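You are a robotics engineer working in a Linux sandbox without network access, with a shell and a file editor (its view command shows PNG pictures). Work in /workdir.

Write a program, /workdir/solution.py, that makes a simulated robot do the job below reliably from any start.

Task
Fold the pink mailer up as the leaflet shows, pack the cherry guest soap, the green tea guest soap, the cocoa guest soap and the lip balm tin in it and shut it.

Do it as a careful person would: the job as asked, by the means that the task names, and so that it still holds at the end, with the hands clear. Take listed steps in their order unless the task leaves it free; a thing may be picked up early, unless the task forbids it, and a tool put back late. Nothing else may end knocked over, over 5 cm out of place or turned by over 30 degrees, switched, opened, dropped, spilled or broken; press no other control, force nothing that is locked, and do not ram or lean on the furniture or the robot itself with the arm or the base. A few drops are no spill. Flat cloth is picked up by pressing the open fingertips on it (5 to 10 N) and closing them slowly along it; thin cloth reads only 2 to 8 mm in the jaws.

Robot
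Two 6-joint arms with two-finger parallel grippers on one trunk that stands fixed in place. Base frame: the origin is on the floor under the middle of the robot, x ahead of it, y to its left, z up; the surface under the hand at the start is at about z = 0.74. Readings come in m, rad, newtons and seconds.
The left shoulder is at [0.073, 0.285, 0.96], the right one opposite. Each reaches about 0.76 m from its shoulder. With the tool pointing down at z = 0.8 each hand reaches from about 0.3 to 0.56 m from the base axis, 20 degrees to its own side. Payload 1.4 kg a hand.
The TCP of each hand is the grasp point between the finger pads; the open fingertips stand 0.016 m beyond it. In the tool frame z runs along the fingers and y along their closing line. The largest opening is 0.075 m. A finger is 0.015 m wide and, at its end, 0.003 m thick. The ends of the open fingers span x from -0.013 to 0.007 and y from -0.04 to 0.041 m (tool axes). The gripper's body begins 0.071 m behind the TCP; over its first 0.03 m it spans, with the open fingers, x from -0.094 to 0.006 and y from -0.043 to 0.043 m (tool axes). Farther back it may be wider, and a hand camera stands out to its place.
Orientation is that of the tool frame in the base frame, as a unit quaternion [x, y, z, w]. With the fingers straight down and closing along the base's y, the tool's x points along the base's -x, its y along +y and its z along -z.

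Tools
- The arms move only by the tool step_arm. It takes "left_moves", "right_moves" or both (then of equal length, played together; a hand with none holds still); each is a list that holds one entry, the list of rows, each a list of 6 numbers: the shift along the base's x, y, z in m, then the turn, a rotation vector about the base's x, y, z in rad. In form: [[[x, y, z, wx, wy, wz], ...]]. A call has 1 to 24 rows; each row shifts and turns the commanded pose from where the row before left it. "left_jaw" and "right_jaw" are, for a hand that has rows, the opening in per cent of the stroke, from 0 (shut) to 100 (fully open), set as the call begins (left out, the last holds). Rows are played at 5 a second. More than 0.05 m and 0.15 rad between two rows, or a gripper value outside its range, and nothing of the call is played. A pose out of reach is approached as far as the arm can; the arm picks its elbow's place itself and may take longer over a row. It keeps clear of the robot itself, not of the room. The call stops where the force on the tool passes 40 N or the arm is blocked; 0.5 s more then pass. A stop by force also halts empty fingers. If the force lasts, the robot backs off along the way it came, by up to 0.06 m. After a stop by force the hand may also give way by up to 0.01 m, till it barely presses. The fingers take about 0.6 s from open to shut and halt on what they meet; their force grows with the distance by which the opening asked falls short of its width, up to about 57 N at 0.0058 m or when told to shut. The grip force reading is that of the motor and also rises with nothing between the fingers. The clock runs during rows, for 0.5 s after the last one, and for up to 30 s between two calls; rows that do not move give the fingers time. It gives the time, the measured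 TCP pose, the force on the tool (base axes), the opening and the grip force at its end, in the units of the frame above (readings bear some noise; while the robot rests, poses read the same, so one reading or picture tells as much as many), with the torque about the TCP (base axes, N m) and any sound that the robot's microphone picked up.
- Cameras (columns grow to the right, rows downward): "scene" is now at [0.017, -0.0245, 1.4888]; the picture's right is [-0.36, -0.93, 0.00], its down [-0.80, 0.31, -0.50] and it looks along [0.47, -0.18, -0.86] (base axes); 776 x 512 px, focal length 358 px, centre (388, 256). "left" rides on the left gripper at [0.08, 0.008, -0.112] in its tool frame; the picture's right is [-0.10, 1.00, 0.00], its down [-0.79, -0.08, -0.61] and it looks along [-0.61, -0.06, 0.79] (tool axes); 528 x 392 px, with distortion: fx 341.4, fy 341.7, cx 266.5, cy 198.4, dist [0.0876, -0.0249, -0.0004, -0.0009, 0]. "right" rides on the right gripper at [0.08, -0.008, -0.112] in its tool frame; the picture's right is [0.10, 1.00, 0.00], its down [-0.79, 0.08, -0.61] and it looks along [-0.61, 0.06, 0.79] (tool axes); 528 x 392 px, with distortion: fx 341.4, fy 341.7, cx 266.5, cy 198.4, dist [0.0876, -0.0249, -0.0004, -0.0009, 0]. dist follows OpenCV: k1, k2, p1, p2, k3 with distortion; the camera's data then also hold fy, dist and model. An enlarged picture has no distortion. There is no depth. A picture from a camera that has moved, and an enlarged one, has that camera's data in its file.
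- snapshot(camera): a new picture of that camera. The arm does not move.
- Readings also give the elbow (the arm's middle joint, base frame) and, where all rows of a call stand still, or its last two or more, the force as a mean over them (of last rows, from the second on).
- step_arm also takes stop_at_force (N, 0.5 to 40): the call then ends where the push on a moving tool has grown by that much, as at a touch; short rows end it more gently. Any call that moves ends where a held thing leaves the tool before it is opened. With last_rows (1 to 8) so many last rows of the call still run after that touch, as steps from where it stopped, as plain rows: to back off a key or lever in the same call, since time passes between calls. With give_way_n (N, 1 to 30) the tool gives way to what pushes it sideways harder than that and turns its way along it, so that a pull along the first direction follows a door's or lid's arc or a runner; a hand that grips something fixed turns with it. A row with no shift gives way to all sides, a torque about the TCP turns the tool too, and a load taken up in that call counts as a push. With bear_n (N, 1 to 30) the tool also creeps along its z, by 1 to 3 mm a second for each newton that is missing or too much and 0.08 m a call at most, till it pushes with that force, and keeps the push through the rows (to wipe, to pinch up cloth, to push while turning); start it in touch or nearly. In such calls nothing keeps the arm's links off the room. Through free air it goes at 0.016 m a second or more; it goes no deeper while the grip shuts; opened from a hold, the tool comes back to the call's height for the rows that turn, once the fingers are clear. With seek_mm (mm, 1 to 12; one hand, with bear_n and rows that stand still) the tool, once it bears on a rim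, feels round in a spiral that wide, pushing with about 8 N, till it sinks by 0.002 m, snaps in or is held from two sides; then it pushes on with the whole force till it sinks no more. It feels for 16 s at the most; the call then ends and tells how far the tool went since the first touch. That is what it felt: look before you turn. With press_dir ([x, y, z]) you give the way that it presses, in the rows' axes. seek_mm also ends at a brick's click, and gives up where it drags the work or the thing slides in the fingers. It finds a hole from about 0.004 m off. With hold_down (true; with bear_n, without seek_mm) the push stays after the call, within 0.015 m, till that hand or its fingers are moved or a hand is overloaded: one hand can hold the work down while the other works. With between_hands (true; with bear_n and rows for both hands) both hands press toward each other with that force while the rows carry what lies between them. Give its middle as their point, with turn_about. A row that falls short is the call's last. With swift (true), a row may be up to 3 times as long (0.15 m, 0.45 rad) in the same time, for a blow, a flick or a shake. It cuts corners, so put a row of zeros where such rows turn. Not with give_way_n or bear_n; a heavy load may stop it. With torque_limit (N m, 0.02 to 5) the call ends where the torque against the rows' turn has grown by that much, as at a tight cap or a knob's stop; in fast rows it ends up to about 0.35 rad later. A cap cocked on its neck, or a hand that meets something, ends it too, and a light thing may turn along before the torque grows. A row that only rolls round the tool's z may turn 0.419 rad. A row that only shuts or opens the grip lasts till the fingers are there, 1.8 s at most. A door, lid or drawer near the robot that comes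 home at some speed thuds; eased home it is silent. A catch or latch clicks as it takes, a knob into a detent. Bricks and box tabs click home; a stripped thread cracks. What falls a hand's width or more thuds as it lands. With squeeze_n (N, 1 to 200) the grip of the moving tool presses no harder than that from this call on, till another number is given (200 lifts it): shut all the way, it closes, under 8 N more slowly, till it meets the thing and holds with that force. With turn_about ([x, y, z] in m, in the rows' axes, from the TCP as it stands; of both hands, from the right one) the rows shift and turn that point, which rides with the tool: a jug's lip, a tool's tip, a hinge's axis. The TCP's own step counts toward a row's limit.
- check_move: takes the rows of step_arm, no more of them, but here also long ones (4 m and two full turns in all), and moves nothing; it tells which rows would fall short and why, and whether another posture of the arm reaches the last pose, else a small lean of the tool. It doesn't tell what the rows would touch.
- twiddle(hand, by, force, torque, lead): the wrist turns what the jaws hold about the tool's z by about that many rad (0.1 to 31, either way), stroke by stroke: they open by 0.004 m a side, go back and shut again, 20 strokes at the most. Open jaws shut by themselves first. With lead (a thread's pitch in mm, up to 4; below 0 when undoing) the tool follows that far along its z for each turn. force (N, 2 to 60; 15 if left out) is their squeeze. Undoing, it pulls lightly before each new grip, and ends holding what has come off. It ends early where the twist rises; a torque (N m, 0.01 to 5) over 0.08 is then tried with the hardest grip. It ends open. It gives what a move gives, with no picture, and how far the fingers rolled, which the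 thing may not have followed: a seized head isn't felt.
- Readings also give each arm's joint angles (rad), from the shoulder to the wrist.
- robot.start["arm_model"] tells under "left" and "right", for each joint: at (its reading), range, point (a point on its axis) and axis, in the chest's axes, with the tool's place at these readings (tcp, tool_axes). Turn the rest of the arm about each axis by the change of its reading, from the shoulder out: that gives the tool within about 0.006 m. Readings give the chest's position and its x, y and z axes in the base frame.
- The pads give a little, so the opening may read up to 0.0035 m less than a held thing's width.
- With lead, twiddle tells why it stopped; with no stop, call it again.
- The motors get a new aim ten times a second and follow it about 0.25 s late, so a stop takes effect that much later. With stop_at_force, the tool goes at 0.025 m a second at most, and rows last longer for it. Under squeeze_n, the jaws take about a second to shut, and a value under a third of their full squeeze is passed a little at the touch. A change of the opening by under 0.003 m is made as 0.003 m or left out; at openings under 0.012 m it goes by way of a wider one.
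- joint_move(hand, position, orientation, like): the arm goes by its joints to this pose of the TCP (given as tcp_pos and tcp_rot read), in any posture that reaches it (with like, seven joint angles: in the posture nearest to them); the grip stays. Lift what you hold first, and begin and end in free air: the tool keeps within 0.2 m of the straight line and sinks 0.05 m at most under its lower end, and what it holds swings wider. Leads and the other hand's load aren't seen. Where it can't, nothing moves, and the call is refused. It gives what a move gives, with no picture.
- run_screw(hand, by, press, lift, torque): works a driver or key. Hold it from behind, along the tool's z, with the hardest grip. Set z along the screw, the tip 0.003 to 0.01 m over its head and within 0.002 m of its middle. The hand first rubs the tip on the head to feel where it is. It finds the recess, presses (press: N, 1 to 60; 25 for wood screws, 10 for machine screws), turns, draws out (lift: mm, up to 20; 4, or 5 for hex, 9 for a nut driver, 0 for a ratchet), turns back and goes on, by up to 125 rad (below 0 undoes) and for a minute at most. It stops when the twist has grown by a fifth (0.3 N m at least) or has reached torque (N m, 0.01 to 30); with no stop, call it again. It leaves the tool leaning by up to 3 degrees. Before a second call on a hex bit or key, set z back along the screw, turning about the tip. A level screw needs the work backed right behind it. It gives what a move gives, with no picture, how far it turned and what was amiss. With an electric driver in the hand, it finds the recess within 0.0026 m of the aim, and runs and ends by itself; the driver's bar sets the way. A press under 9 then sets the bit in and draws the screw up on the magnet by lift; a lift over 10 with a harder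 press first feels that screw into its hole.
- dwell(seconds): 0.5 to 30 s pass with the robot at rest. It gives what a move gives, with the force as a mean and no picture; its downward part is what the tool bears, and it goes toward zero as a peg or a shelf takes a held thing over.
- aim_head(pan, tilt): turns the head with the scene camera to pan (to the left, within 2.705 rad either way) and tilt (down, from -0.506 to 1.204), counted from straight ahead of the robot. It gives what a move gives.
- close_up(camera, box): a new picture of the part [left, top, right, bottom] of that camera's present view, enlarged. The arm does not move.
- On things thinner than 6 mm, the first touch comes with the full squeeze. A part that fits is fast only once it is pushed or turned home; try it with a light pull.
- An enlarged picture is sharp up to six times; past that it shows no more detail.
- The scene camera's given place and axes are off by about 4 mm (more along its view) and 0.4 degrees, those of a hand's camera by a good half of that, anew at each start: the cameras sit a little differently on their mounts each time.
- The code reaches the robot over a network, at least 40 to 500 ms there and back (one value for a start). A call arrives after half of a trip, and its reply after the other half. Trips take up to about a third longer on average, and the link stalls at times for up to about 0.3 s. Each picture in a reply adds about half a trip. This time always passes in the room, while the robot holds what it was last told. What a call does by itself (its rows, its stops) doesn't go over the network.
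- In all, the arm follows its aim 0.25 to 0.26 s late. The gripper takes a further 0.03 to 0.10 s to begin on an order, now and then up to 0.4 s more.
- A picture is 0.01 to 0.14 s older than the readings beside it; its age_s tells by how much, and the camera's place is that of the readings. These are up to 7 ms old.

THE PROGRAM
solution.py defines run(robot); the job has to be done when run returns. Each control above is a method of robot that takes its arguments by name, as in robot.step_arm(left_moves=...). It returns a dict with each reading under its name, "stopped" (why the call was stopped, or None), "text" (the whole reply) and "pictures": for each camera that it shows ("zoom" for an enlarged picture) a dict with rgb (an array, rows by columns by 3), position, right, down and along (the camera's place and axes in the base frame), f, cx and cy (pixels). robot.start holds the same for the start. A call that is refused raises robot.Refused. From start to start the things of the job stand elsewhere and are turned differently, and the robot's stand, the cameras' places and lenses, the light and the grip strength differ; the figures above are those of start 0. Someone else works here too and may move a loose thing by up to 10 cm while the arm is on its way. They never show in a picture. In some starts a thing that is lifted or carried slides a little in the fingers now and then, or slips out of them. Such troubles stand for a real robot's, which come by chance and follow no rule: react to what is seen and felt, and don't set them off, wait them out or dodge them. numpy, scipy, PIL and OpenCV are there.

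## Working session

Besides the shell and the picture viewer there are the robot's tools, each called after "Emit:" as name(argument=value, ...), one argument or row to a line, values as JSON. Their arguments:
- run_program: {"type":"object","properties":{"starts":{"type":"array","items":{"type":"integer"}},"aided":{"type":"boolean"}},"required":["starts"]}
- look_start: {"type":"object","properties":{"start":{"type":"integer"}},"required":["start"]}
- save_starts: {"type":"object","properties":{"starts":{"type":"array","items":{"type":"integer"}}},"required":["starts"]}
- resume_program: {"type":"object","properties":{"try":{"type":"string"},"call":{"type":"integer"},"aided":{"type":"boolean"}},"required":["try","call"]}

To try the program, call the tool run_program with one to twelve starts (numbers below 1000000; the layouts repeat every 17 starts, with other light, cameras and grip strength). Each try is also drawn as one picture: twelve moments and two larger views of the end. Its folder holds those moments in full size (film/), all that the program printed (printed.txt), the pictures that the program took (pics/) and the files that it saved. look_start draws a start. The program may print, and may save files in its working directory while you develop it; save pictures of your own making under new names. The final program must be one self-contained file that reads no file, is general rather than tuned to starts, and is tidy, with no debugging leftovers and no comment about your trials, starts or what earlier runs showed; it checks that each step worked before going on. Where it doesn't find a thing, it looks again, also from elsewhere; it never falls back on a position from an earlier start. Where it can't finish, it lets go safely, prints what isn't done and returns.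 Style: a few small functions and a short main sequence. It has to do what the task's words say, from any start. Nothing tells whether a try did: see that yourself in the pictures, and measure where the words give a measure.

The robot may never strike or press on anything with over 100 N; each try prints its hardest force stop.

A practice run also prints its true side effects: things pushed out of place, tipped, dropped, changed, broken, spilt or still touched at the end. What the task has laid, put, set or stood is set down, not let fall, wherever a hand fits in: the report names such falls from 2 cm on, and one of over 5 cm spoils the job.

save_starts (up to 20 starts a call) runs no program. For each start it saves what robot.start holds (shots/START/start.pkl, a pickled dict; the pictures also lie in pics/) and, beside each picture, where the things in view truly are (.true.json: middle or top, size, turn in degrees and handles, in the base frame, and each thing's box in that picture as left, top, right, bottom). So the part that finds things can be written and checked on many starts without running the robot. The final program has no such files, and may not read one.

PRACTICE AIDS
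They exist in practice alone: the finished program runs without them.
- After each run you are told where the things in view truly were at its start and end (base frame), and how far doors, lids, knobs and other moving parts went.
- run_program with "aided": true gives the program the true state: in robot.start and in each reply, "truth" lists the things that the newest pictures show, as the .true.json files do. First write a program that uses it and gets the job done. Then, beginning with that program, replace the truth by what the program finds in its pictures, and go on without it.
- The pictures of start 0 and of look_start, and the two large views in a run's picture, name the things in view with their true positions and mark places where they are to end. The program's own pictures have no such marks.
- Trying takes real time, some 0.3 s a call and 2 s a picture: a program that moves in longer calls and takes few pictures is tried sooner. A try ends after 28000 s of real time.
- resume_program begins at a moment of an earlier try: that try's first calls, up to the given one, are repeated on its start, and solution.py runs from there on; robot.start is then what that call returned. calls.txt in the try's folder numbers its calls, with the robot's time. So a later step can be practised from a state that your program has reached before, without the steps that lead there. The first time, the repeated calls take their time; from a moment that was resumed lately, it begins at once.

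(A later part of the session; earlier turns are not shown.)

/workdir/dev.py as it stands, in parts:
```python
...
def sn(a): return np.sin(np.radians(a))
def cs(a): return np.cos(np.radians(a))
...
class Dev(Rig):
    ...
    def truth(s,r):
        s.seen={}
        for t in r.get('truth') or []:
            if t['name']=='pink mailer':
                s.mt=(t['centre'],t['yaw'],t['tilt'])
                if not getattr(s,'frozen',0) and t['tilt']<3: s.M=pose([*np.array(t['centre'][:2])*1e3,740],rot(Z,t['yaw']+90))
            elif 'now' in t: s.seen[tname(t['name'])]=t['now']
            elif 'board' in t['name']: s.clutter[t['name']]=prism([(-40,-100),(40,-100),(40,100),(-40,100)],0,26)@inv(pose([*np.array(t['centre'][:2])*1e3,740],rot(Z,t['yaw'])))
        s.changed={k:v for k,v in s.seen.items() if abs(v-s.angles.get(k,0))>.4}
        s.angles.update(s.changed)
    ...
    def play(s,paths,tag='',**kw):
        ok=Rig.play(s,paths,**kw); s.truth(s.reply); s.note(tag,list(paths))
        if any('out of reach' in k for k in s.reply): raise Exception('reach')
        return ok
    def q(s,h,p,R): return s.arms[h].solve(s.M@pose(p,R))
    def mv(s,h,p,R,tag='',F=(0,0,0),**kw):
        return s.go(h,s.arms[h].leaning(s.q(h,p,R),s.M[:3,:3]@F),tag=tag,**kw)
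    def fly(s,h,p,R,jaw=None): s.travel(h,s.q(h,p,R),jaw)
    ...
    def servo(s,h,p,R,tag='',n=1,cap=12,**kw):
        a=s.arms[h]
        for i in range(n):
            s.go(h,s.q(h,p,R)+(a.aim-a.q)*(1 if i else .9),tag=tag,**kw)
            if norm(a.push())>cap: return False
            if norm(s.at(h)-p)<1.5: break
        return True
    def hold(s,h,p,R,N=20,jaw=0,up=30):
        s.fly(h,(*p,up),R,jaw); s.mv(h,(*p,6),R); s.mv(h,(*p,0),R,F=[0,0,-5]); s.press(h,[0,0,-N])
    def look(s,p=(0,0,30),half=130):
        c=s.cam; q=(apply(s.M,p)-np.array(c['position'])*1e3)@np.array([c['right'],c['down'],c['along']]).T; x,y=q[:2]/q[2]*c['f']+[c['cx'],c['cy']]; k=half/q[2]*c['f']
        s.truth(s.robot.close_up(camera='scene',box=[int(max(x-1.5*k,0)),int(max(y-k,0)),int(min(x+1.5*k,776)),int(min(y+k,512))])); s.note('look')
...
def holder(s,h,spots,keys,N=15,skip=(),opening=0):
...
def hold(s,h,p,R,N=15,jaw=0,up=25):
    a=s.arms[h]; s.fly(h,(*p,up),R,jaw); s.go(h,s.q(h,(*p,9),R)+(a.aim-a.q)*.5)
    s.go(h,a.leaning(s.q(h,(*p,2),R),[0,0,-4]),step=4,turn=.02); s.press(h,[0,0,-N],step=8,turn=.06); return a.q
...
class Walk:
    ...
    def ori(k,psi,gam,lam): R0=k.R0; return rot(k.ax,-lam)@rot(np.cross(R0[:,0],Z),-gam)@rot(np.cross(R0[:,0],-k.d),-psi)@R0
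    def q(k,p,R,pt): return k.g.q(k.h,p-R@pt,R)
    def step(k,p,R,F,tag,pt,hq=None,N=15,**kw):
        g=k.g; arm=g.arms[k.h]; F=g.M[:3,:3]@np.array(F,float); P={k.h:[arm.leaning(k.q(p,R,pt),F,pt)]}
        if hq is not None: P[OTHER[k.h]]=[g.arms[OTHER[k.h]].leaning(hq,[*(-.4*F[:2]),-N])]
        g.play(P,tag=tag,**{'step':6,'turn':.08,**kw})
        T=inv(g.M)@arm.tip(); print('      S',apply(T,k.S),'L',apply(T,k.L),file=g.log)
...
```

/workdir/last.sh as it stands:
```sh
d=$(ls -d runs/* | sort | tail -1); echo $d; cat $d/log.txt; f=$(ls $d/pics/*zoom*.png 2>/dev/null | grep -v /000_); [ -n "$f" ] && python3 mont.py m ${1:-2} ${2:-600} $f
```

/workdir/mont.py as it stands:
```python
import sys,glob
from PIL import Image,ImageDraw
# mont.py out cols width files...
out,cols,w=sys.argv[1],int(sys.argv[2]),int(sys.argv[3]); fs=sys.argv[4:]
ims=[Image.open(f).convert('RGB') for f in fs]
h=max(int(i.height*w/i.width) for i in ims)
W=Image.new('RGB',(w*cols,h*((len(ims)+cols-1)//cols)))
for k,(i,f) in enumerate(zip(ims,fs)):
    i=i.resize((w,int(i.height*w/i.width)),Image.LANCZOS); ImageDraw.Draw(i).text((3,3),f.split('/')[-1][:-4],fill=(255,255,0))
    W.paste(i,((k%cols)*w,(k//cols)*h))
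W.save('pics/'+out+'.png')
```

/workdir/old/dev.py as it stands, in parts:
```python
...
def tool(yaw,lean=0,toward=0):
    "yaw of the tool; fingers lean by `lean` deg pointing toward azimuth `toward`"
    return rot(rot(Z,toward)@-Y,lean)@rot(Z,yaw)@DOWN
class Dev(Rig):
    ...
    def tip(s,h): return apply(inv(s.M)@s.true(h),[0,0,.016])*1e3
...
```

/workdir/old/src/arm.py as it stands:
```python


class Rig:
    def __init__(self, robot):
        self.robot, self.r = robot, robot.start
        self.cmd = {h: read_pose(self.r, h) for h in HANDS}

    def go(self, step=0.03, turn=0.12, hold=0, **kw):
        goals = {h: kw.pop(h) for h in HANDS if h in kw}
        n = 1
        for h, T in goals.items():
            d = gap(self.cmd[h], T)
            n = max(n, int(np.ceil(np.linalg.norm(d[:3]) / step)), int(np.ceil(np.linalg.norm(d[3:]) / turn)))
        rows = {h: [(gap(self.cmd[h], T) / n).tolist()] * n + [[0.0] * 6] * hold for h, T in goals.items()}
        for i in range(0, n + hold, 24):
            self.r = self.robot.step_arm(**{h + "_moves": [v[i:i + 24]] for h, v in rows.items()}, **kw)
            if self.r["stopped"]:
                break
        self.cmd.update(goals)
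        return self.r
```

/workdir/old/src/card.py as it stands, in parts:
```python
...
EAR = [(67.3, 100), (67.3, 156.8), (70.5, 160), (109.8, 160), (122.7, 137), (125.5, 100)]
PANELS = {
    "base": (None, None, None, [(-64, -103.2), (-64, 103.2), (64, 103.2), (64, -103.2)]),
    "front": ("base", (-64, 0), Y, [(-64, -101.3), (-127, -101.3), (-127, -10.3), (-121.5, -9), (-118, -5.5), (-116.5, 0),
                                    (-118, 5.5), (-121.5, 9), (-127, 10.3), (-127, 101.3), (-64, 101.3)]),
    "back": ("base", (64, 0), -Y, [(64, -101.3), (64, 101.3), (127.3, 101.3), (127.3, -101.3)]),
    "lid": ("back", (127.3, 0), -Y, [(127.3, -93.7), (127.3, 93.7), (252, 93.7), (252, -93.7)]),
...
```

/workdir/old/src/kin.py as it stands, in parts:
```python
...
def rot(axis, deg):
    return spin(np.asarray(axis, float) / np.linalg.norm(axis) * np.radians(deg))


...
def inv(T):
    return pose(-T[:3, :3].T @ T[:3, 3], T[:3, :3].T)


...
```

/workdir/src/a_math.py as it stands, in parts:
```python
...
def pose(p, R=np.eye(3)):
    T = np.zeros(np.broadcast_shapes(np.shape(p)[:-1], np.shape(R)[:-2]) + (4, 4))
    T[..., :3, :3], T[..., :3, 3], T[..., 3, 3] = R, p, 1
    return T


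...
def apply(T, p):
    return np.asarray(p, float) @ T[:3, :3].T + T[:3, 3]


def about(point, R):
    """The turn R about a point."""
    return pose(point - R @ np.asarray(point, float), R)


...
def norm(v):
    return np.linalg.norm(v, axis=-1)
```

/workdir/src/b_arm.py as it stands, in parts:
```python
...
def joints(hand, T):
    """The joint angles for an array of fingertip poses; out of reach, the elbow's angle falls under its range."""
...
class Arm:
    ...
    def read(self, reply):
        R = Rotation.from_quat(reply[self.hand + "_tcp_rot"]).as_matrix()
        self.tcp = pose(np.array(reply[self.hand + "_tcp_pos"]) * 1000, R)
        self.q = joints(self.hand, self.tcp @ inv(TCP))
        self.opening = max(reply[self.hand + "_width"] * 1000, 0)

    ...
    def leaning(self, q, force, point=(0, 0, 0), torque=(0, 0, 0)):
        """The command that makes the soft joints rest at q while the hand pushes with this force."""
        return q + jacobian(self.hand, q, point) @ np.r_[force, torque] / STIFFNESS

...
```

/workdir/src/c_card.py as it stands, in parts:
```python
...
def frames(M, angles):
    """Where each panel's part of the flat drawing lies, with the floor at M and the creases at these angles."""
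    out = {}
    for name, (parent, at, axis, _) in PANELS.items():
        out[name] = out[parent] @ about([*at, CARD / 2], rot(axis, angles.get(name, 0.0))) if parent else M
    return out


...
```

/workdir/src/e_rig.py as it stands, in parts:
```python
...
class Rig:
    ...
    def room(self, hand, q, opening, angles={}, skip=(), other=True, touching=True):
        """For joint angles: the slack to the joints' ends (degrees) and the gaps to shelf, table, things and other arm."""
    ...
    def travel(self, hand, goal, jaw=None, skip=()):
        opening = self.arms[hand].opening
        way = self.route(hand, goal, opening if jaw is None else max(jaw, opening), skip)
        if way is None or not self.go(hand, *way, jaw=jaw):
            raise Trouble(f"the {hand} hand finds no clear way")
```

Emit:
run_program(
  starts=[14],
  aided=true,
)

```text
start 14: the program ran to its end; ended at 30 s after 20 calls; force stops 0; side effects: mailer is still touched; picture: runs/037_start14/film.png
truly, at the start (base frame, m): pink mailer middle [0.412, -0.109, 0.741], turned -109.0 degrees; cherry guest soap middle [0.509, 0.232, 0.757], turned 64.0 degrees; pink mailer inside top [0.416, -0.11, 0.743], turned -109.0 degrees; green tea guest soap middle [0.419, 0.276, 0.757], turned 64.0 degrees; cocoa guest soap middle [0.371, -0.4, 0.757], turned -90.0 degrees; lip balm tin middle [0.471, -0.4, 0.757], turned -90.0 degrees; pink mailer right outer wall middle [0.367, -0.236, 0.741], turned to 0.0 degrees (shut 90.0, open 0.0); pink mailer right wall top middle [0.356, -0.269, 0.741], turned to 0.0 degrees (shut 90.0, open 0.0); pink mailer right inner wall middle [0.344, -0.302, 0.741], turned to 0.0 degrees (shut 90.0, open 0.0); pink mailer right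 back ear middle [0.458, -0.261, 0.741], turned to 0.0 degrees (shut 90.0, open 0.0); pink mailer right front ear middle [0.28, -0.199, 0.741], turned to -0.0 degrees (shut 90.0, open 0.0); sample board middle [0.421, -0.4, 0.744], turned -90.0 degrees; pink mailer back wall middle [0.502, -0.14, 0.741], turned to -0.0 degrees (shut 90.0, open 0.0); pink mailer front wall middle [0.322, -0.077, 0.741], turned to 0.0 degrees (shut 90.0, open 0.0); pink mailer right lid wing middle [0.554, -0.281, 0.741], turned to 0.0 degrees (shut 90.0, open 0.0); pink mailer left front ear middle [0.365, 0.044, 0.741], turned to -0.0 degrees (shut 90.0, open 0.0)
truly, at the end (base frame, m): pink mailer middle [0.412, -0.109, 0.741], turned -109.0 degrees; cherry guest soap middle [0.509, 0.232, 0.757], turned 64.0 degrees; pink mailer inside top [0.416, -0.11, 0.743], turned -109.0 degrees; green tea guest soap middle [0.419, 0.276, 0.757], turned 64.0 degrees; cocoa guest soap middle [0.371, -0.4, 0.757], turned -90.0 degrees; lip balm tin middle [0.471, -0.4, 0.757], turned -90.0 degrees; pink mailer back wall middle [0.502, -0.14, 0.741], turned to 0.0 degrees (shut 90.0, open 0.0); pink mailer left back ear middle [0.543, -0.019, 0.741], turned to 0.0 degrees (shut 90.0, open 0.0); pink mailer left outer wall middle [0.457, 0.019, 0.741], turned to 0.0 degrees (shut 90.0, open 0.0); pink mailer front wall middle [0.322, -0.077, 0.742], turned to 1.0 degrees (shut 90.0, open 0.0); pink mailer left front ear middle [0.365, 0.044, 0.742], turned to 0.0 degrees (shut 90.0, open 0.0); pink mailer left wall top middle [0.468, 0.051, 0.742], turned to -0.0 degrees (shut 90.0, open 0.0); pink mailer lid middle [0.591, -0.172, 0.741], turned to -0.0 degrees (shut 90.0, open 0.0); pink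 mailer left lid wing middle [0.63, -0.063, 0.741], turned to 0.0 degrees (shut 90.0, open 0.0); pink mailer left inner wall middle [0.479, 0.084, 0.742], turned to -0.0 degrees (shut 90.0, open 0.0); pink mailer right back ear middle [0.458, -0.261, 0.741], turned to 0.0 degrees (shut 90.0, open 0.0)
truly, parts that move: pink mailer right outer wall turns from 90 (shut) to 0 (open) degrees: 0 at the start, 0 to 0 on the way, 0 at the end; pink mailer right wall top turns from 90 (shut) to 0 (open) degrees: 0 at the start, 0 to 0 on the way, 0 at the end; pink mailer right inner wall turns from 90 (shut) to 0 (open) degrees: 0 at the start, 0 to 0 on the way, 0 at the end; pink mailer right back ear turns from 90 (shut) to 0 (open) degrees: 0 at the start, 0 to 0 on the way, 0 at the end; pink mailer right front ear turns from 90 (shut) to 0 (open) degrees: -0 at the start, -0 to -0 on the way, -0 at the end; pink mailer back wall turns from 90 (shut) to 0 (open) degrees: -0 at the start, -0 to -0 on the way, 0 at the end; pink mailer front wall turns from 90 (shut) to 0 (open) degrees: 0 at the start, 0 to 1.9 on the way, 1 at the end; pink mailer right lid wing turns from 90 (shut) to 0 (open) degrees: 0 at the start, 0 to 0 on the way, 0 at the end
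```

```bash
cd /workdir && sh last.sh
```

```text
runs/037_start14
[array([ 52. ,  53.3,  33.4, 251.9,  99. ]), array([ 40.2,  19.4,  23.1, 308.2,  99. ]), array([ 52.1, 114.8,  85.4, 300.3,  99. ])]
   holder right [45. 50.] lean 20 toward 120 lag 0.08 [ 35.3 235.2  33.8  30.8  36.4] 0.4s
1  r[46.6 42.4 27.1] P[-0.3  0.7 -0.8]  M([0.412, -0.109, 0.741], -109.0, 0)
2  r[47.8 50.1 12. ] P[-0.5  0.9 -1.7] 
3  r[46.5 48.9  3.4] P[-0.3  0.  -3.1] 
4 press r[47.  47.   1.1] P[ -0.2   0.1 -17.1] 
5  l[-125.9   61.1   34. ] P[ 0.1 -0.5 -0.2] w20.1/0 
6  l[-121.7   54.2   15.1] P[ 0.6 -0.2 -2.4] w20.1/0 
7  l[-123.9   54.4   12.3] P[ 0.6  0.1 -3.1] w20.1/0 
8  l[-127.5   58.3   -0.7] P[ 0.1  0.1 -1.5] w20.1/0 
9 butt l[-115.    57.1   -0.1] P[3.9 0.  0.2] w20.4/2 r[45.8 46.9  0.9] P[ -1.9   0.  -17.6] 
      S [-125.6   61.8   -1.4] L [-124.1   49.9   -1.2]
10 lift l[-114.5   57.3    2.5] P[ 2.8 -0.1  5.1] w20.4/2 r[45.9 46.9  0.9] P[ -1.9   0.  -17.7] F=1.9 M([0.412, -0.109, 0.742], -109.0, 0)
      S [-125.1   62.     1.2] L [-123.6   50.1    1.4]
11 roll l[-74.   48.8  22.4] P[-0.4 -0.   1.4] w20.1/0 r[45.8 46.9  0.9] P[ -1.9   0.  -17.6] F=1 M([0.412, -0.109, 0.741], -109.0, 0)
      S [-83.8  52.9  17.6] L [-83.5  42.2  23.1]
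12 lean l[-81.7  50.1  32. ] P[-3.5  1.7  5.5] w20.1/0 r[45.8 46.9  0.9] P[ -1.9   0.  -17.6] 
      S [-88.6  55.   24. ] L [-91.1  44.2  28.6]
13 look  
14 a15 l[-96.9  40.   30.7] P[-2.9  1.3  3.4] w20.1/0 r[46.8 46.6  1.4] P[ -0.8  -0.  -17.4] 
      S [-103.9   45.2   22.9] L [-106.6   34.4   27.5]
15 a25 l[-85.4  34.3  50.4] P[-0.7  0.6  0.9] w20.1/0 r[46.3 46.9  1.3] P[ -1.2  -0.  -17.5] 
      S [-92.2  39.3  42.3] L [-94.9  28.6  47. ]
16 a40 l[-79.5  36.5  62.9] P[ 0.7 -0.4 -1.1] w20.1/0 r[46.3 46.8  1.3] P[ -1.1  -0.  -17.5] 
      S [-86.3  41.6  54.9] L [-89.   30.8  59.5]
17 a60 l[-61.6  36.7  76.3] P[ 0.7 -0.4 -1.2] w20.1/0 r[46.3 46.8  1.3] P[ -1.1  -0.  -17.5] 
      S [-68.4  41.7  68.2] L [-71.1  30.9  72.8]
18 a85 l[-37.7  41.2  83.9] P[ 2.3 -1.1 -3.4] w20.1/0 r[45.9 46.9  1. ] P[ -1.5   0.1 -18.1] 
      S [-44.5  46.3  76. ] L [-47.2  35.5  80.4]
19 a112 l[-16.   46.4  67.6] P[ 0.3 -0.2 -1.3] w20.1/0 r[45.9 47.   1.1] P[ -1.4   0.1 -18.1] 
      S [-23.1  51.6  60. ] L [-25.6  40.7  64.4]
20 look  
```

```bash
cd /workdir
python3 - <<'E'
s=open('/workdir/dev.py').read()
s=s.replace("""            if t['name']=='pink mailer': s.M=pose([*np.array(t['centre'][:2])*1e3,740],rot(Z,t['yaw']+90)); s.mt=(t['centre'],t['yaw'],t['tilt'])""",
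"""            if t['name']=='pink mailer':
                s.mt=(t['centre'],t['yaw'],t['tilt'])
                if not getattr(s,'frozen',0) and t['tilt']<3: s.M=pose([*np.array(t['centre'][:2])*1e3,740],rot(Z,t['yaw']+90))""")
open('/workdir/dev.py','w').write(s)
E
cat > solution.py <<'E'
exec(open('/workdir/dev.py').read())
def swung(p,b,f): return apply(about([64,0,1.5],rot(Y,b))@frames(np.eye(4),{'front':f})['front'],p)
def run(robot):
    g=Dev(robot,14); g.frozen=1; h='left'; o='right'; arm=g.arms[h]
    k=Walk(g,h,(-127,50),(-1,0),tool(-90),w=50); E=k.E
    keys=[(k.q(E,k.ori(7,0,6),k.L),k.w,{}),(k.q(E,k.ori(0,25,28),k.L),k.w,{}),(k.q(swung(E,50,8),k.ori(0,0,30),k.L-25*Z),k.w,{})]
    print([g.room(h,q[0],k.w,other=False,skip=PANELS) for q in keys],file=g.log)
    P,H=g.holder(o,[(u,v,abs(v-E[1])/40) for u in (88,) for v in (-30,-10,10,30,50)],keys,N=13)
    hq=g.hold(o,P,H,N=13)
    g.travel(h,k.q(E+k.d*8+[0,0,30],k.ori(7,0,6),k.L),jaw=k.w)
    k.run(3.5,16,30,hq,13)
    g.look((-127,50,10),70)
    for b,f,D,gam in ((8,3,10,25),(18,6,18,15),(32,8,25,0),(50,8,30,0)):
        k.step(swung(E,b,f),k.ori(0,gam,30),[1.5,0,1],f'b{b}',np.array([0,k.L[1],-D]),hq,13,step=20)
    g.look((0,0,80),190)
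E
```

```text
(no output)
```

Emit:
run_program(
  starts=[14],
  aided=true,
)

```text
start 14: the program crashed; ended at 27 s after 17 calls; force stops 0; side effects: mailer back is still touched; picture: runs/038_start14/film.png
truly, at the start (base frame, m): pink mailer middle [0.412, -0.109, 0.741], turned -109.0 degrees; cherry guest soap middle [0.509, 0.232, 0.757], turned 64.0 degrees; pink mailer inside top [0.416, -0.11, 0.743], turned -109.0 degrees; green tea guest soap middle [0.419, 0.276, 0.757], turned 64.0 degrees; cocoa guest soap middle [0.371, -0.4, 0.757], turned -90.0 degrees; lip balm tin middle [0.471, -0.4, 0.757], turned -90.0 degrees; pink mailer right outer wall middle [0.367, -0.236, 0.741], turned to 0.0 degrees (shut 90.0, open 0.0); pink mailer right wall top middle [0.356, -0.269, 0.741], turned to 0.0 degrees (shut 90.0, open 0.0); pink mailer right inner wall middle [0.344, -0.302, 0.741], turned to 0.0 degrees (shut 90.0, open 0.0); pink mailer right back ear middle [0.458, -0.261, 0.741], turned to 0.0 degrees (shut 90.0, open 0.0); pink mailer right front ear middle [0.28, -0.199, 0.741], turned to -0.0 degrees (shut 90.0, open 0.0); sample board middle [0.421, -0.4, 0.744], turned -90.0 degrees; pink mailer back wall middle [0.502, -0.14, 0.741], turned to -0.0 degrees (shut 90.0, open 0.0); pink mailer front wall middle [0.322, -0.077, 0.741], turned to 0.0 degrees (shut 90.0, open 0.0); pink mailer right lid wing middle [0.554, -0.281, 0.741], turned to 0.0 degrees (shut 90.0, open 0.0); pink mailer left front ear middle [0.365, 0.044, 0.741], turned to -0.0 degrees (shut 90.0, open 0.0)
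truly, at the end (base frame, m): pink mailer middle [0.412, -0.109, 0.742], turned -109.0 degrees; cherry guest soap middle [0.509, 0.232, 0.757], turned 64.0 degrees; pink mailer inside top [0.416, -0.11, 0.743], turned -109.0 degrees; green tea guest soap middle [0.419, 0.276, 0.757], turned 64.0 degrees; cocoa guest soap middle [0.371, -0.4, 0.757], turned -90.0 degrees; lip balm tin middle [0.471, -0.4, 0.757], turned -90.0 degrees; pink mailer back wall middle [0.502, -0.14, 0.741], turned to 0.0 degrees (shut 90.0, open 0.0); pink mailer left back ear middle [0.543, -0.019, 0.742], turned to 0.0 degrees (shut 90.0, open 0.0); pink mailer lid middle [0.591, -0.171, 0.742], turned to 0.0 degrees (shut 90.0, open 0.0); pink mailer left lid wing middle [0.63, -0.063, 0.742], turned to 0.0 degrees (shut 90.0, open 0.0); pink mailer left outer wall middle [0.457, 0.019, 0.742], turned to 0.4 degrees (shut 90.0, open 0.0); pink mailer left wall top middle [0.468, 0.051, 0.742], turned to -0.0 degrees (shut 90.0, open 0.0); pink mailer right back ear middle [0.458, -0.261, 0.742], turned to 0.0 degrees (shut 90.0, open 0.0); pink mailer front wall middle [0.322, -0.077, 0.742], turned to 1.2 degrees (shut 90.0, open 0.0); pink mailer left front ear middle [0.365, 0.044, 0.742], turned to -0.0 degrees (shut 90.0, open 0.0); pink mailer right lid wing middle [0.554, -0.281, 0.742], turned to 0.0 degrees (shut 90.0, open 0.0)
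truly, parts that move: pink mailer right outer wall turns from 90 (shut) to 0 (open) degrees: 0 at the start, 0 to 0 on the way, 0 at the end; pink mailer right wall top turns from 90 (shut) to 0 (open) degrees: 0 at the start, 0 to 0 on the way, 0 at the end; pink mailer right inner wall turns from 90 (shut) to 0 (open) degrees: 0 at the start, 0 to 0 on the way, 0 at the end; pink mailer right back ear turns from 90 (shut) to 0 (open) degrees: 0 at the start, 0 to 0 on the way, 0 at the end; pink mailer right front ear turns from 90 (shut) to 0 (open) degrees: -0 at the start, -0 to -0 on the way, -0 at the end; pink mailer back wall turns from 90 (shut) to 0 (open) degrees: -0 at the start, -0 to 3.2 on the way, 0 at the end; pink mailer front wall turns from 90 (shut) to 0 (open) degrees: 0 at the start, 0 to 1.2 on the way, 1.2 at the end; pink mailer right lid wing turns from 90 (shut) to 0 (open) degrees: 0 at the start, 0 to 0 on the way, 0 at the end
Traceback (most recent call last):
  File "solution.py", line 14, in run
    k.step(swung(E,b,f),k.ori(0,gam,30),[1.5,0,1],f'b{b}',np.array([0,k.L[1],-D]),hq,13,step=20)
    ~~~~~~^^^^^^^^^^^^^^^^^^^^^^^^^^^^^^^^^^^^^^^^^^^^^^^^^^^^^^^^^^^^^^^^^^^^^^^^^^^^^^^^^^^^^^
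  File "<string>", line 164, in step
  File "<string>", line 52, in play
Exception: reach
```

```bash
cd /workdir && sh last.sh
```

```text
runs/038_start14
[array([ 50.1,  66.4,  33.4, 246.5,  99. ]), array([ 43.1,  32. ,  23.1, 303.9,  99. ]), array([ 52.9, 119.7, 156.9, 290.2,  99. ])]
   holder right [88. 50.] lean 30 toward 100 lag 0.12 [ 34.9 213.9  29.5  26.5  38.7] 0.2s
1  r[89.5 43.5 27.9] P[-0.2  1.7 -1.5]  M([0.412, -0.109, 0.741], -109.0, 0)
2  r[89.4 49.3 11.9] P[-0.1  1.6 -1.3] 
3  r[89.7 47.   3.4] P[-0.3  0.4 -3.4]  M([0.412, -0.109, 0.742], -109.0, 0)
4 press r[90.  45.1  1.2] P[ -0.1   0.1 -12.3] 
5  l[-107.5   59.6   40.5] P[ 0.6  0.  -1.4] w49.9/0 
6  l[-110.1   57.1   14. ] P[ 0.4  0.3 -1.1] w49.9/0 
7  l[-111.6   58.6   11.8] P[ 0.4  0.3 -0.9] w49.9/0 
8  l[-112.5   60.1   -0.1] P[ 0.3  0.1 -1.4] w49.9/0 
9 butt l[-101.    58.1    1.3] P[ 2.8  0.1 -1.1] w50.3/1 r[89.4 45.4  1. ] P[ -1.2   0.2 -13.1] 
      S [-126.3   61.    -1.8] L [-124.9   49.1   -1.6]
10 lift l[-100.1   57.8   13.5] P[1.7 0.  3.3] w50.3/2 r[89.4 45.4  1. ] P[ -1.2   0.2 -13.1] B=3.2 F=0.7 lo=0.5 M([0.412, -0.109, 0.745], -109.0, 3)
      S [-125.4   60.7   10.3] L [-124.    48.8   10.5]
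11 roll l[-70.9  52.9  25.6] P[ 0.4 -0.5 -0.4] w49.9/0 r[89.4 45.4  1. ] P[ -1.2   0.2 -13.1] B=0 F=1.2 M([0.412, -0.109, 0.742], -109.0, 0)
      S [-95.6  55.1  19. ] L [-95.1  44.4  24.4]
12 lean l[-78.3  52.5  40.4] P[-3.2  1.4  5. ] w49.9/0 r[89.3 45.5  1. ] P[ -1.2   0.2 -13.1] 
      S [-97.5  57.   23.9] L [-100.1   46.2   28.3]
13 look  
14 b8 l[-88.4  46.3  40.4] P[-2.5  0.8  3. ] w49.9/0 r[89.7 45.3  1. ] P[ -0.6  -0.3 -12.7] 
      S [-108.2   51.6   24.8] L [-110.8   40.7   29.1]
15 b18 l[-76.9  43.7  65.9] P[-1.4  0.4  2.4] w49.9/0 r[89.8 45.1  1.3] P[ -0.7  -0.2 -12.8] 
      S [-97.4  49.3  51.4] L [-99.   37.7  54.1]
16 b32 l[-50.3  49.4 111. ] P[-1.3  0.2  1.5] w49.9/0 r[89.8 45.1  1.3] P[ -0.7  -0.2 -12.8] 
      S [-71.4  55.2  97.4] L [-71.4  43.2  97.7]
17 b50 l[-22.1  47.6 137.1] P[0. 0. 0.] w49.9/0 r[89.8 45.1  1.3] P[0. 0. 0.]  [left hand out of reach, approached as far as the arm can: row 3 (row 3: the arm would meet the other arm; short by 0.02 m and 0.0 rad)]
```

View /workdir/pics/m.png

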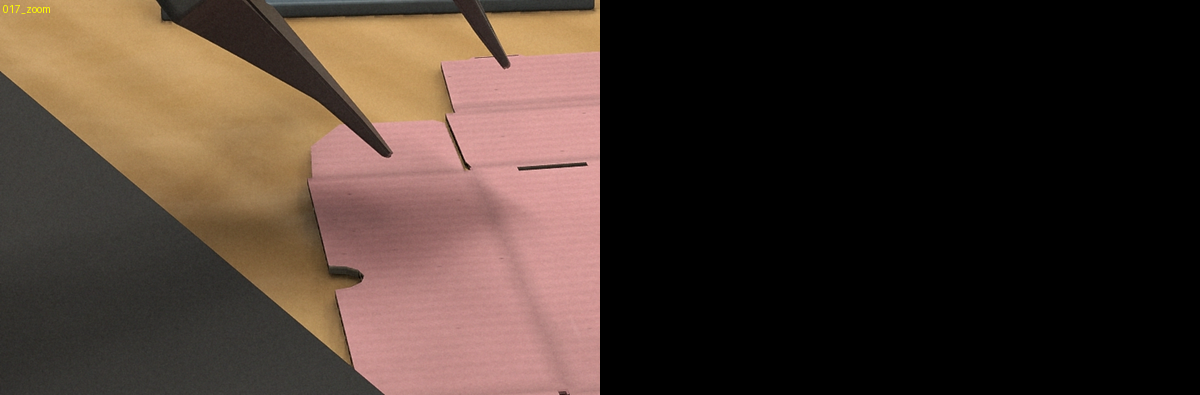

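```bash
cd /workdir && cat >> dev.py <<'E'

def trial(k,hq,N,Rad=5,lift=8,psi=7,gam=25,lam0=6,lam=30,psi2=-3,sg=1,turn=.14,pre=0):
    "sg=1: L leads and S drops; -1: S leads and L drops"
    g,h,E,d=k.g,k.h,k.E,k.d; arm=g.arms[h]; o=g.arms[OTHER[h]]; A,B=(k.L,k.S)[::sg]; W=g.M[:3,:3]
    ori=lambda p,ga,l:k.ori(sg*p,sg*ga,l)
    lean=lambda p,R,F,pt:arm.leaning(k.q(p,R,pt),W@np.array(F,float),pt)
    R=ori(psi,pre,lam0); log=g.log; g.log=open('detail.txt','a')
    g.go(h,k.q(E+d*10+10*Z,R,A))
    g.go(h,lean(E+d*7-Z,R,[0,0,-3],A),step=4,turn=.02)
    H=o.leaning(hq,[*(.4*Rad*(W@d)[:2]),-N])
    g.play({h:[lean(E-Z,R,-d*Rad-2*Z,A)],o.hand:[H]},step=8,turn=.06); z0=apply(inv(g.M)@arm.tip(),A)
    F=-d*Rad+.5*Z; top=E+lift*Z
    way=[lean(top+3*Z,R,F,A),lean(top,ori(psi,gam,lam0),F,A),lean(top,ori(psi2,gam,lam),F*.6,A)]
    g.go(h,*way,turn=turn); b1=g.angles.get('back',0); p1=apply(inv(g.M)@arm.tip(),B)
    g.go(h,lean(E-d*8+2*Z,ori(psi2,gam,lam),-d*2,B),step=10); b2=g.angles.get('back',0); p2=apply(inv(g.M)@arm.tip(),B)
    g.go(h,k.q(E+d*15+12*Z,ori(psi2,gam,lam),B))
    g.log=log; print(f'R{Rad} lift{lift} psi{psi} gam{gam} lam0={lam0} sg{sg} pre{pre}: butt',z0,'walk',b1,p1,'under',b2,p2,'rest',g.angles.get('back',0),g.angles.get('front',0),g.mt,file=log,flush=True)
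E
cat > solution.py <<'E'
exec(open('/workdir/dev.py').read())
def run(robot):
    g=Dev(robot,14); h='left'; o='right'; arm=g.arms[h]; N=16
    k=Walk(g,h,(-127,50),(-1,0),tool(-90),w=50); E=k.E
    keys=[(k.q(E,k.ori(7,0,6),k.L),k.w,{}),(k.q(E,k.ori(0,30,30),k.L),k.w,{}),(k.q(E,k.ori(0,-30,30),k.L),k.w,{}),(k.q(E,k.ori(0,-30,0),k.L),k.w,{})]
    print([g.room(h,q[0],k.w,other=False,skip=PANELS) for q in keys],file=g.log)
    P,H=g.holder(o,[(u,v,abs(v-E[1])/40) for u in (88,) for v in (30,50)],keys,N=N)
    hq=g.hold(o,P,H,N=N)
    g.travel(h,k.q(E+k.d*8+[0,0,30],k.ori(7,0,6),k.L),jaw=k.w)
    for kw in (dict(),dict(psi=4,gam=30,lam0=3),dict(psi=10,gam=30,lam0=3),dict(psi=0,gam=30,lam0=0),dict(psi=4,gam=30,lam0=-3),dict(psi=10,gam=30,lam0=-3),dict(psi=15,gam=30,lam0=8),
               dict(sg=-1,psi=7,gam=25,lam0=3),dict(sg=-1,psi=3,gam=25,lam0=0),dict(sg=-1,psi=12,gam=25,lam0=0),dict(sg=-1,psi=7,gam=25,lam0=-4)):
        trial(k,hq,N,**kw)
E
```

```text
(no output)
```

Emit:
run_program(
  starts=[14],
  aided=true,
)

```text
start 14: the program crashed; ended at 28 s after 15 calls; force stops 0; side effects: mailer front is still touched; mailer back is still touched; picture: runs/039_start14/film.png
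truly, at the start (base frame, m): pink mailer middle [0.412, -0.109, 0.741], turned -109.0 degrees; cherry guest soap middle [0.509, 0.232, 0.757], turned 64.0 degrees; pink mailer inside top [0.416, -0.11, 0.743], turned -109.0 degrees; green tea guest soap middle [0.419, 0.276, 0.757], turned 64.0 degrees; cocoa guest soap middle [0.371, -0.4, 0.757], turned -90.0 degrees; lip balm tin middle [0.471, -0.4, 0.757], turned -90.0 degrees; pink mailer right outer wall middle [0.367, -0.236, 0.741], turned to 0.0 degrees (shut 90.0, open 0.0); pink mailer right wall top middle [0.356, -0.269, 0.741], turned to 0.0 degrees (shut 90.0, open 0.0); pink mailer right inner wall middle [0.344, -0.302, 0.741], turned to 0.0 degrees (shut 90.0, open 0.0); pink mailer right back ear middle [0.458, -0.261, 0.741], turned to 0.0 degrees (shut 90.0, open 0.0); pink mailer right front ear middle [0.28, -0.199, 0.741], turned to -0.0 degrees (shut 90.0, open 0.0); sample board middle [0.421, -0.4, 0.744], turned -90.0 degrees; pink mailer back wall middle [0.502, -0.14, 0.741], turned to -0.0 degrees (shut 90.0, open 0.0); pink mailer front wall middle [0.322, -0.077, 0.741], turned to 0.0 degrees (shut 90.0, open 0.0); pink mailer right lid wing middle [0.554, -0.281, 0.741], turned to 0.0 degrees (shut 90.0, open 0.0); pink mailer left front ear middle [0.365, 0.044, 0.741], turned to -0.0 degrees (shut 90.0, open 0.0)
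truly, at the end (base frame, m): pink mailer middle [0.412, -0.109, 0.742], turned -109.0 degrees; cherry guest soap middle [0.509, 0.232, 0.757], turned 64.0 degrees; pink mailer inside top [0.416, -0.11, 0.743], turned -109.0 degrees; green tea guest soap middle [0.419, 0.276, 0.757], turned 64.0 degrees; cocoa guest soap middle [0.371, -0.4, 0.757], turned -90.0 degrees; lip balm tin middle [0.471, -0.4, 0.757], turned -90.0 degrees; pink mailer back wall middle [0.502, -0.141, 0.741], turned to 0.3 degrees (shut 90.0, open 0.0); pink mailer front wall middle [0.322, -0.077, 0.742], turned to -0.0 degrees (shut 90.0, open 0.0); pink mailer left front ear middle [0.366, 0.044, 0.742], turned to -0.0 degrees (shut 90.0, open 0.0); pink mailer left back ear middle [0.543, -0.019, 0.742], turned to 0.0 degrees (shut 90.0, open 0.0); pink mailer lid middle [0.591, -0.172, 0.741], turned to 0.0 degrees (shut 90.0, open 0.0); pink mailer left outer wall middle [0.457, 0.019, 0.742], turned to 0.2 degrees (shut 90.0, open 0.0); pink mailer left lid wing middle [0.63, -0.063, 0.742], turned to 0.0 degrees (shut 90.0, open 0.0); pink mailer left wall top middle [0.468, 0.051, 0.742], turned to -0.0 degrees (shut 90.0, open 0.0); pink mailer right back ear middle [0.458, -0.261, 0.742], turned to 0.0 degrees (shut 90.0, open 0.0); pink mailer left inner wall middle [0.479, 0.084, 0.742], turned to -0.0 degrees (shut 90.0, open 0.0)
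truly, parts that move: pink mailer right outer wall turns from 90 (shut) to 0 (open) degrees: 0 at the start, 0 to 0 on the way, 0 at the end; pink mailer right wall top turns from 90 (shut) to 0 (open) degrees: 0 at the start, 0 to 0 on the way, 0 at the end; pink mailer right inner wall turns from 90 (shut) to 0 (open) degrees: 0 at the start, 0 to 0 on the way, 0 at the end; pink mailer right back ear turns from 90 (shut) to 0 (open) degrees: 0 at the start, 0 to 0 on the way, 0 at the end; pink mailer right front ear turns from 90 (shut) to 0 (open) degrees: -0 at the start, -0 to -0 on the way, -0 at the end; pink mailer back wall turns from 90 (shut) to 0 (open) degrees: -0 at the start, -0 to 1.2 on the way, 0.3 at the end; pink mailer front wall turns from 90 (shut) to 0 (open) degrees: 0 at the start, 0 to 1.1 on the way, -0 at the end; pink mailer right lid wing turns from 90 (shut) to 0 (open) degrees: 0 at the start, 0 to 0 on the way, 0 at the end
Traceback (most recent call last):
  File "solution.py", line 12, in run
    trial(k,hq,N,**kw)
    ~~~~~^^^^^^^^^^^^^
  File "<string>", line 198, in trial
  File "/workdir/src/e_rig.py", line 73, in go
    return self.play({hand: path or [self.arms[hand].aim]}, **options)
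           ~~~~~~~~~^^^^^^^^^^^^^^^^^^^^^^^^^^^^^^^^^^^^^^^^^^^^^^^^^^
  File "<string>", line 52, in play
Exception: reach
```

```bash
cd /workdir && sh last.sh
```

```text
runs/039_start14
[array([ 50.1,  66.4,  33.4, 246.5,  99. ]), array([ 39.1,  31.4,  20.7, 314.8,  99. ]), array([ 37.4,  -3.5,   7. , 164.9,  99. ]), array([  1.4,  62.8,  16.6, 146.2,  99. ])]
   holder right [88. 50.] lean 10 toward 100 lag 0.01 [ 32.5 231.6  35.7  32.7  37.6] 0.1s
1  r[86.7 44.7 27.1] P[-0.2  0.3  1.6]  M([0.412, -0.109, 0.741], -109.0, 0)
2  r[87.6 48.  11. ] P[ 0.1  0.7 -0.2] 
3  r[86.2 47.6  2.5] P[-0.   0.2 -3.5]  M([0.412, -0.109, 0.742], -109.0, 0)
4 press r[85.6 46.1  0.5] P[ -0.1   0.  -15.6] 
5  l[-110.8   65.2   36.9] P[-0.4 -0.8  1.1] w49.9/0 
R5 lift8 psi7 gam25 lam0=6 sg1 pre0: butt [-123.9   50.3   -1.5] walk 1.1 [-123.4   59.4    2.5] under 1.1 [-125.    57.3    2. ] rest -0.0 1.1 ([0.412, -0.109, 0.742], -109.0, 0)
```

```bash
cd /workdir && cat runs/039_start14/detail.txt
```

```text
6  l[-105.8   59.4   22. ] P[ 0.2 -0.2 -2.2] w49.9/0 
7  l[-110.3   60.6    3.1] P[ 0.4 -0.  -2.1] w49.9/0 
8  l[-100.    59.4    1.5] P[ 3.9 -0.   0.1] w50.4/2 r[83.6 45.7  0.1] P[ -2.    0.  -15.7] 
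9  l[-103.4   53.1   17.3] P[-0.   2.3  6.1] w50.3/1 B=1.1 F=1.1 M([0.412, -0.109, 0.743], -109.0, 1)
10  l[-105.    50.7   16.7] P[ 3.4 -0.6 -1.6] w50.1/1 
11  l[-121.7   45.1   26.2] P[-2.4  1.2  4.2] w49.9/0 B=-0 M([0.412, -0.109, 0.742], -109.0, 0)
12  l[-111.8   55.3   15.1] P[ 0.   0.3 -0.5] w49.9/0 
13  l[-111.    56.2   -0.3] P[ 0.1  0.4 -1.4] w49.9/0 
14  l[-99.2  56.3   0.4] P[ 4.5  0.1 -1.8] w50.4/2 r[83.6 45.6  0.2] P[ -2.1   0.  -15.3] F=-0
15  l[-99.   56.1   1.9] P[0. 0. 0.] w50.3/2  [left hand out of reach, approached as far as the arm can: row 1 (row 1: the arm would meet the other arm; short by 0.007 m and 0.0 rad)]
```

```bash
cd /workdir && python3 - <<'E'
s=open('/workdir/dev.py').read()
s=s.replace("way=[lean(top+3*Z,R,F,A),lean(top,ori(psi,gam,lam0),F,A),lean(top,ori(psi2,gam,lam),F*.6,A)]",
"way=[lean(top,R,F+3*Z,A),lean(top,ori(psi,gam,lam0),F+2*Z,A),lean(top,ori(psi2,gam,lam),F*.6+2*Z,A)]")
s=s.replace("g.go(h,lean(E-d*8+2*Z,ori(psi2,gam,lam),-d*2,B),step=10)","g.go(h,lean(E+2*Z,ori(psi2,gam,lam),-d*3,B),step=10)")
s=s.replace("g.go(h,k.q(E+d*15+12*Z,ori(psi2,gam,lam),B))","g.go(h,k.q(E+d*20+8*Z,ori(psi2,gam,lam),B))")
open('/workdir/dev.py','w').write(s)
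s=open('/workdir/solution.py').read()
s=s.replace("(k.q(E,k.ori(0,-30,30),k.L),k.w,{}),(k.q(E,k.ori(0,-30,0),k.L),k.w,{})]","(k.q(E+[38,0,18],k.ori(7,0,0),k.L),k.w,{})]")
s=s.replace("for u in (88,) for v in (30,50)]","for u in (95,) for v in (30,40,50)]").replace("N=16","N=14")
s=s.replace("""dict(sg=-1,psi=7,gam=25,lam0=3),dict(sg=-1,psi=3,gam=25,lam0=0),dict(sg=-1,psi=12,gam=25,lam0=0),dict(sg=-1,psi=7,gam=25,lam0=-4)""","dict(psi=7,gam=20,lam0=3),dict(psi=-3,gam=30,lam0=3),dict(psi=7,gam=30,lam0=3,Rad=3.5),dict(psi=7,gam=30,lam0=3,lift=14)")
open('/workdir/solution.py','w').write(s)
E
```

```text
(no output)
```

Emit:
run_program(
  starts=[14],
  aided=true,
)

```text
start 14: the program ran to its end; ended at 121 s after 71 calls; force stops 0; side effects: mailer back is still touched; picture: runs/040_start14/film.png
truly, at the start (base frame, m): pink mailer middle [0.412, -0.109, 0.741], turned -109.0 degrees; cherry guest soap middle [0.509, 0.232, 0.757], turned 64.0 degrees; pink mailer inside top [0.416, -0.11, 0.743], turned -109.0 degrees; green tea guest soap middle [0.419, 0.276, 0.757], turned 64.0 degrees; cocoa guest soap middle [0.371, -0.4, 0.757], turned -90.0 degrees; lip balm tin middle [0.471, -0.4, 0.757], turned -90.0 degrees; pink mailer right outer wall middle [0.367, -0.236, 0.741], turned to 0.0 degrees (shut 90.0, open 0.0); pink mailer right wall top middle [0.356, -0.269, 0.741], turned to 0.0 degrees (shut 90.0, open 0.0); pink mailer right inner wall middle [0.344, -0.302, 0.741], turned to 0.0 degrees (shut 90.0, open 0.0); pink mailer right back ear middle [0.458, -0.261, 0.741], turned to 0.0 degrees (shut 90.0, open 0.0); pink mailer right front ear middle [0.28, -0.199, 0.741], turned to -0.0 degrees (shut 90.0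, open 0.0); sample board middle [0.421, -0.4, 0.744], turned -90.0 degrees; pink mailer back wall middle [0.502, -0.14, 0.741], turned to -0.0 degrees (shut 90.0, open 0.0); pink mailer front wall middle [0.322, -0.077, 0.741], turned to 0.0 degrees (shut 90.0, open 0.0); pink mailer right lid wing middle [0.554, -0.281, 0.741], turned to 0.0 degrees (shut 90.0, open 0.0); pink mailer left front ear middle [0.365, 0.044, 0.741], turned to -0.0 degrees (shut 90.0, open 0.0)
truly, at the end (base frame, m): pink mailer middle [0.412, -0.109, 0.742], turned -109.0 degrees; cherry guest soap middle [0.509, 0.232, 0.757], turned 64.0 degrees; pink mailer inside top [0.416, -0.11, 0.743], turned -109.0 degrees; green tea guest soap middle [0.419, 0.276, 0.757], turned 64.0 degrees; cocoa guest soap middle [0.371, -0.4, 0.757], turned -90.0 degrees; lip balm tin middle [0.471, -0.4, 0.757], turned -90.0 degrees; pink mailer back wall middle [0.502, -0.141, 0.741], turned to 0.0 degrees (shut 90.0, open 0.0); pink mailer front wall middle [0.322, -0.078, 0.742], turned to 0.8 degrees (shut 90.0, open 0.0); pink mailer left front ear middle [0.366, 0.043, 0.742], turned to -0.0 degrees (shut 90.0, open 0.0); pink mailer lid middle [0.591, -0.172, 0.742], turned to 0.0 degrees (shut 90.0, open 0.0); pink mailer left back ear middle [0.544, -0.019, 0.742], turned to 0.0 degrees (shut 90.0, open 0.0); pink mailer left lid wing middle [0.63, -0.063, 0.742], turned to 0.0 degrees (shut 90.0, open 0.0); pink mailer left outer wall middle [0.457, 0.018, 0.742], turned to 0.4 degrees (shut 90.0, open 0.0); pink mailer right back ear middle [0.459, -0.262, 0.742], turned to 0.0 degrees (shut 90.0, open 0.0); pink mailer left wall top middle [0.468, 0.051, 0.742], turned to -0.0 degrees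 (shut 90.0, open 0.0); pink mailer right lid wing middle [0.554, -0.281, 0.742], turned to 0.0 degrees (shut 90.0, open 0.0)
truly, parts that move: pink mailer right outer wall turns from 90 (shut) to 0 (open) degrees: 0 at the start, 0 to 0 on the way, -0 at the end; pink mailer right wall top turns from 90 (shut) to 0 (open) degrees: 0 at the start, 0 to 0 on the way, 0 at the end; pink mailer right inner wall turns from 90 (shut) to 0 (open) degrees: 0 at the start, 0 to 0 on the way, 0 at the end; pink mailer right back ear turns from 90 (shut) to 0 (open) degrees: 0 at the start, 0 to 0 on the way, 0 at the end; pink mailer right front ear turns from 90 (shut) to 0 (open) degrees: -0 at the start, -0 to -0 on the way, -0 at the end; pink mailer back wall turns from 90 (shut) to 0 (open) degrees: -0 at the start, -0 to 0.7 on the way, 0 at the end; pink mailer front wall turns from 90 (shut) to 0 (open) degrees: 0 at the start, 0 to 0.9 on the way, 0.8 at the end; pink mailer right lid wing turns from 90 (shut) to 0 (open) degrees: 0 at the start, 0 to 0 on the way, 0 at the end
```

```bash
cd /workdir && sh last.sh
```

```text
runs/040_start14
[array([ 50.1,  66.4,  33.4, 246.5,  99. ]), array([ 39.1,  31.4,  20.7, 314.8,  99. ]), array([ 32.1, 108.7,  52. , 234.8,  99. ])]
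   holder right [95. 40.] lean 30 toward 100 lag 0.13 [ 34.2 217.3  29.5  26.5  39.5] 0.1s
1  r[94.8 32.8 27. ] P[-0.2  1.3 -1. ]  M([0.412, -0.109, 0.741], -109.0, 0)
2  r[95.6 37.9 10.6] P[-0.   1.7 -1.6] 
3  r[95.9 37.4  3.4] P[-0.2  0.2 -3.3]  M([0.412, -0.109, 0.742], -109.0, 0)
4 press r[96.2 35.   1. ] P[ -0.1   0.3 -13.7] 
5  l[-106.6   58.2   40.6] P[ 0.3  0.2 -0.8] w49.9/0 
R5 lift8 psi7 gam25 lam0=6 sg1 pre0: butt [-123.9   51.3   -1.1] walk 0 [-94.5  53.5  25.6] under 0 [-105.5   47.6   21.1] rest 0 0 ([0.412, -0.109, 0.742], -109.0, 0)
R5 lift8 psi4 gam30 lam0=3 sg1 pre0: butt [-124.    49.3   -1.2] walk 0 [-92.8  52.4  24. ] under 0 [-104.5   47.8   18.4] rest 0 0.9 ([0.412, -0.109, 0.742], -109.0, 0)
R5 lift8 psi10 gam30 lam0=3 sg1 pre0: butt [-124.1   50.4   -1.4] walk 0 [-92.   52.7  25.7] under 0 [-101.3   44.7   23. ] rest 0 -0.0 ([0.412, -0.109, 0.742], -109.0, 0)
R5 lift8 psi0 gam30 lam0=0 sg1 pre0: butt [-123.9   48.2   -0. ] walk 0 [-92.3  52.4  25.7] under 0 [-100.2   45.3   23.3] rest 0 -0.0 ([0.412, -0.109, 0.742], -109.0, 0)
R5 lift8 psi4 gam30 lam0=-3 sg1 pre0: butt [-92.7  42.3   3.7] walk 0 [-93.1  52.4  25.2] under 0 [-101.    45.6   22.7] rest 0 -0.0 ([0.412, -0.109, 0.742], -109.0, 0)
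R5 lift8 psi10 gam30 lam0=-3 sg1 pre0: butt [-93.7  43.2   2.4] walk 0 [-91.7  53.1  27.4] under 0 [-100.8   45.1   24.4] rest 0 -0.0 ([0.412, -0.109, 0.742], -109.0, 0)
R5 lift8 psi15 gam30 lam0=8 sg1 pre0: butt [-123.8   50.2   -0.5] walk 0 [-93.2  52.6  26.1] under 0 [-101.8   45.5   23.6] rest 0 -0.0 ([0.412, -0.109, 0.742], -109.0, 0)
R5 lift8 psi7 gam20 lam0=3 sg1 pre0: butt [-123.6   48.5   -0.6] walk 0 [-94.4  52.4  26. ] under 0 [-104.6   46.5   21.9] rest 0 0.6 ([0.412, -0.109, 0.742], -109.0, 0)
R5 lift8 psi-3 gam30 lam0=3 sg1 pre0: butt [-124.4   48.4   -1.3] walk 0.7 [-123.3   59.1    1.7] under 0.7 [-124.9   57.3    1.1] rest 0.0 -0.0 ([0.412, -0.109, 0.742], -109.0, 0)
R3.5 lift8 psi7 gam30 lam0=3 sg1 pre0: butt [-124.2   48.4   -0.5] walk 0.0 [-97.8  54.4  22.6] under 0.0 [-103.1   47.3   21.7] rest 0.0 -0.0 ([0.412, -0.109, 0.742], -109.0, 0)
R5 lift14 psi7 gam30 lam0=3 sg1 pre0: butt [-123.6   48.3   -0.4] walk 0.0 [-90.7  54.1  30.6] under 0.0 [-102.5   47.6   22.7] rest 0.0 0.8 ([0.412, -0.109, 0.742], -109.0, 0)
```

```bash
cd /workdir
cat >> dev.py <<'E'

def pinch2(s,h,E,d,R0,N,S,L=60,inset=7,M=70,steps=(10,25,40,55),fly=True):
    d=np.array([*d,0.]); ax=np.cross(d,Z); arm=s.arms[h]; side=np.sign(R0[:,1]@d); W=s.M[:3,:3]
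    A=np.array([*E,3.])-d*(L+inset); w=L+inset
    def at(a,w,dz=0): Rt=rot(ax,a); return A+Rt@d*w/2+[0,0,dz],Rt@R0
    if fly: s.fly(h,*at(-2.5,75,25),jaw=75)
    s.servo(h,*at(-2.5,75,9),n=2)
    s.go(h,arm.leaning(s.q(h,*at(-2.5,75,-1)),[0,0,-5]),step=4,turn=.02)
    s.go(h,arm.leaning(s.q(h,*at(-2.5,75)),[0,0,-N],[0,-side*24,0]),step=8,turn=.06)
    s.go(h,arm.leaning(s.q(h,*at(-2.5,w)),[0,0,-N],[0,-side*24,0]),jaw=0,rest=6,squeeze_n=S,tag=f'N{N} S{S}')
    for a in steps:
        r=L*np.array([cs(a),sn(a)])+[inset,0]; t=np.degrees(np.arctan2(r[1],r[0]))
        s.go(h,arm.leaning(s.q(h,*at(t,norm(r))),[0,0,-N],[0,-side*w/2,0],W@ax*M*min(1,a/25)),tag=f'tilt{a:.0f}',turn=.08)
        if arm.opening<40: break
    s.go(h,s.q(h,*at(t,w,3)),jaw=75,rest=1,squeeze_n=200); p,R=at(t,w,10); s.mv(h,p-R[:,2]*30,R,'off')
Dev.pinch2=pinch2
E
cat > solution.py <<'E'
exec(open('/workdir/dev.py').read())
def run(robot):
    g=Dev(robot,14); h='left'
    g.pinch2(h,(-88,160),(0,1),tool(0),N=16,S=7)
    g.look((-90,130,10),80)
    g.travel(h,joints(h,pose([330,330,900],tool(0))))
    h='right'
    g.pinch2(h,(-88,-160),(0,-1),tool(0),N=16,S=7)
    g.look((-90,-130,10),80)
E
```

```text
(no output)
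```

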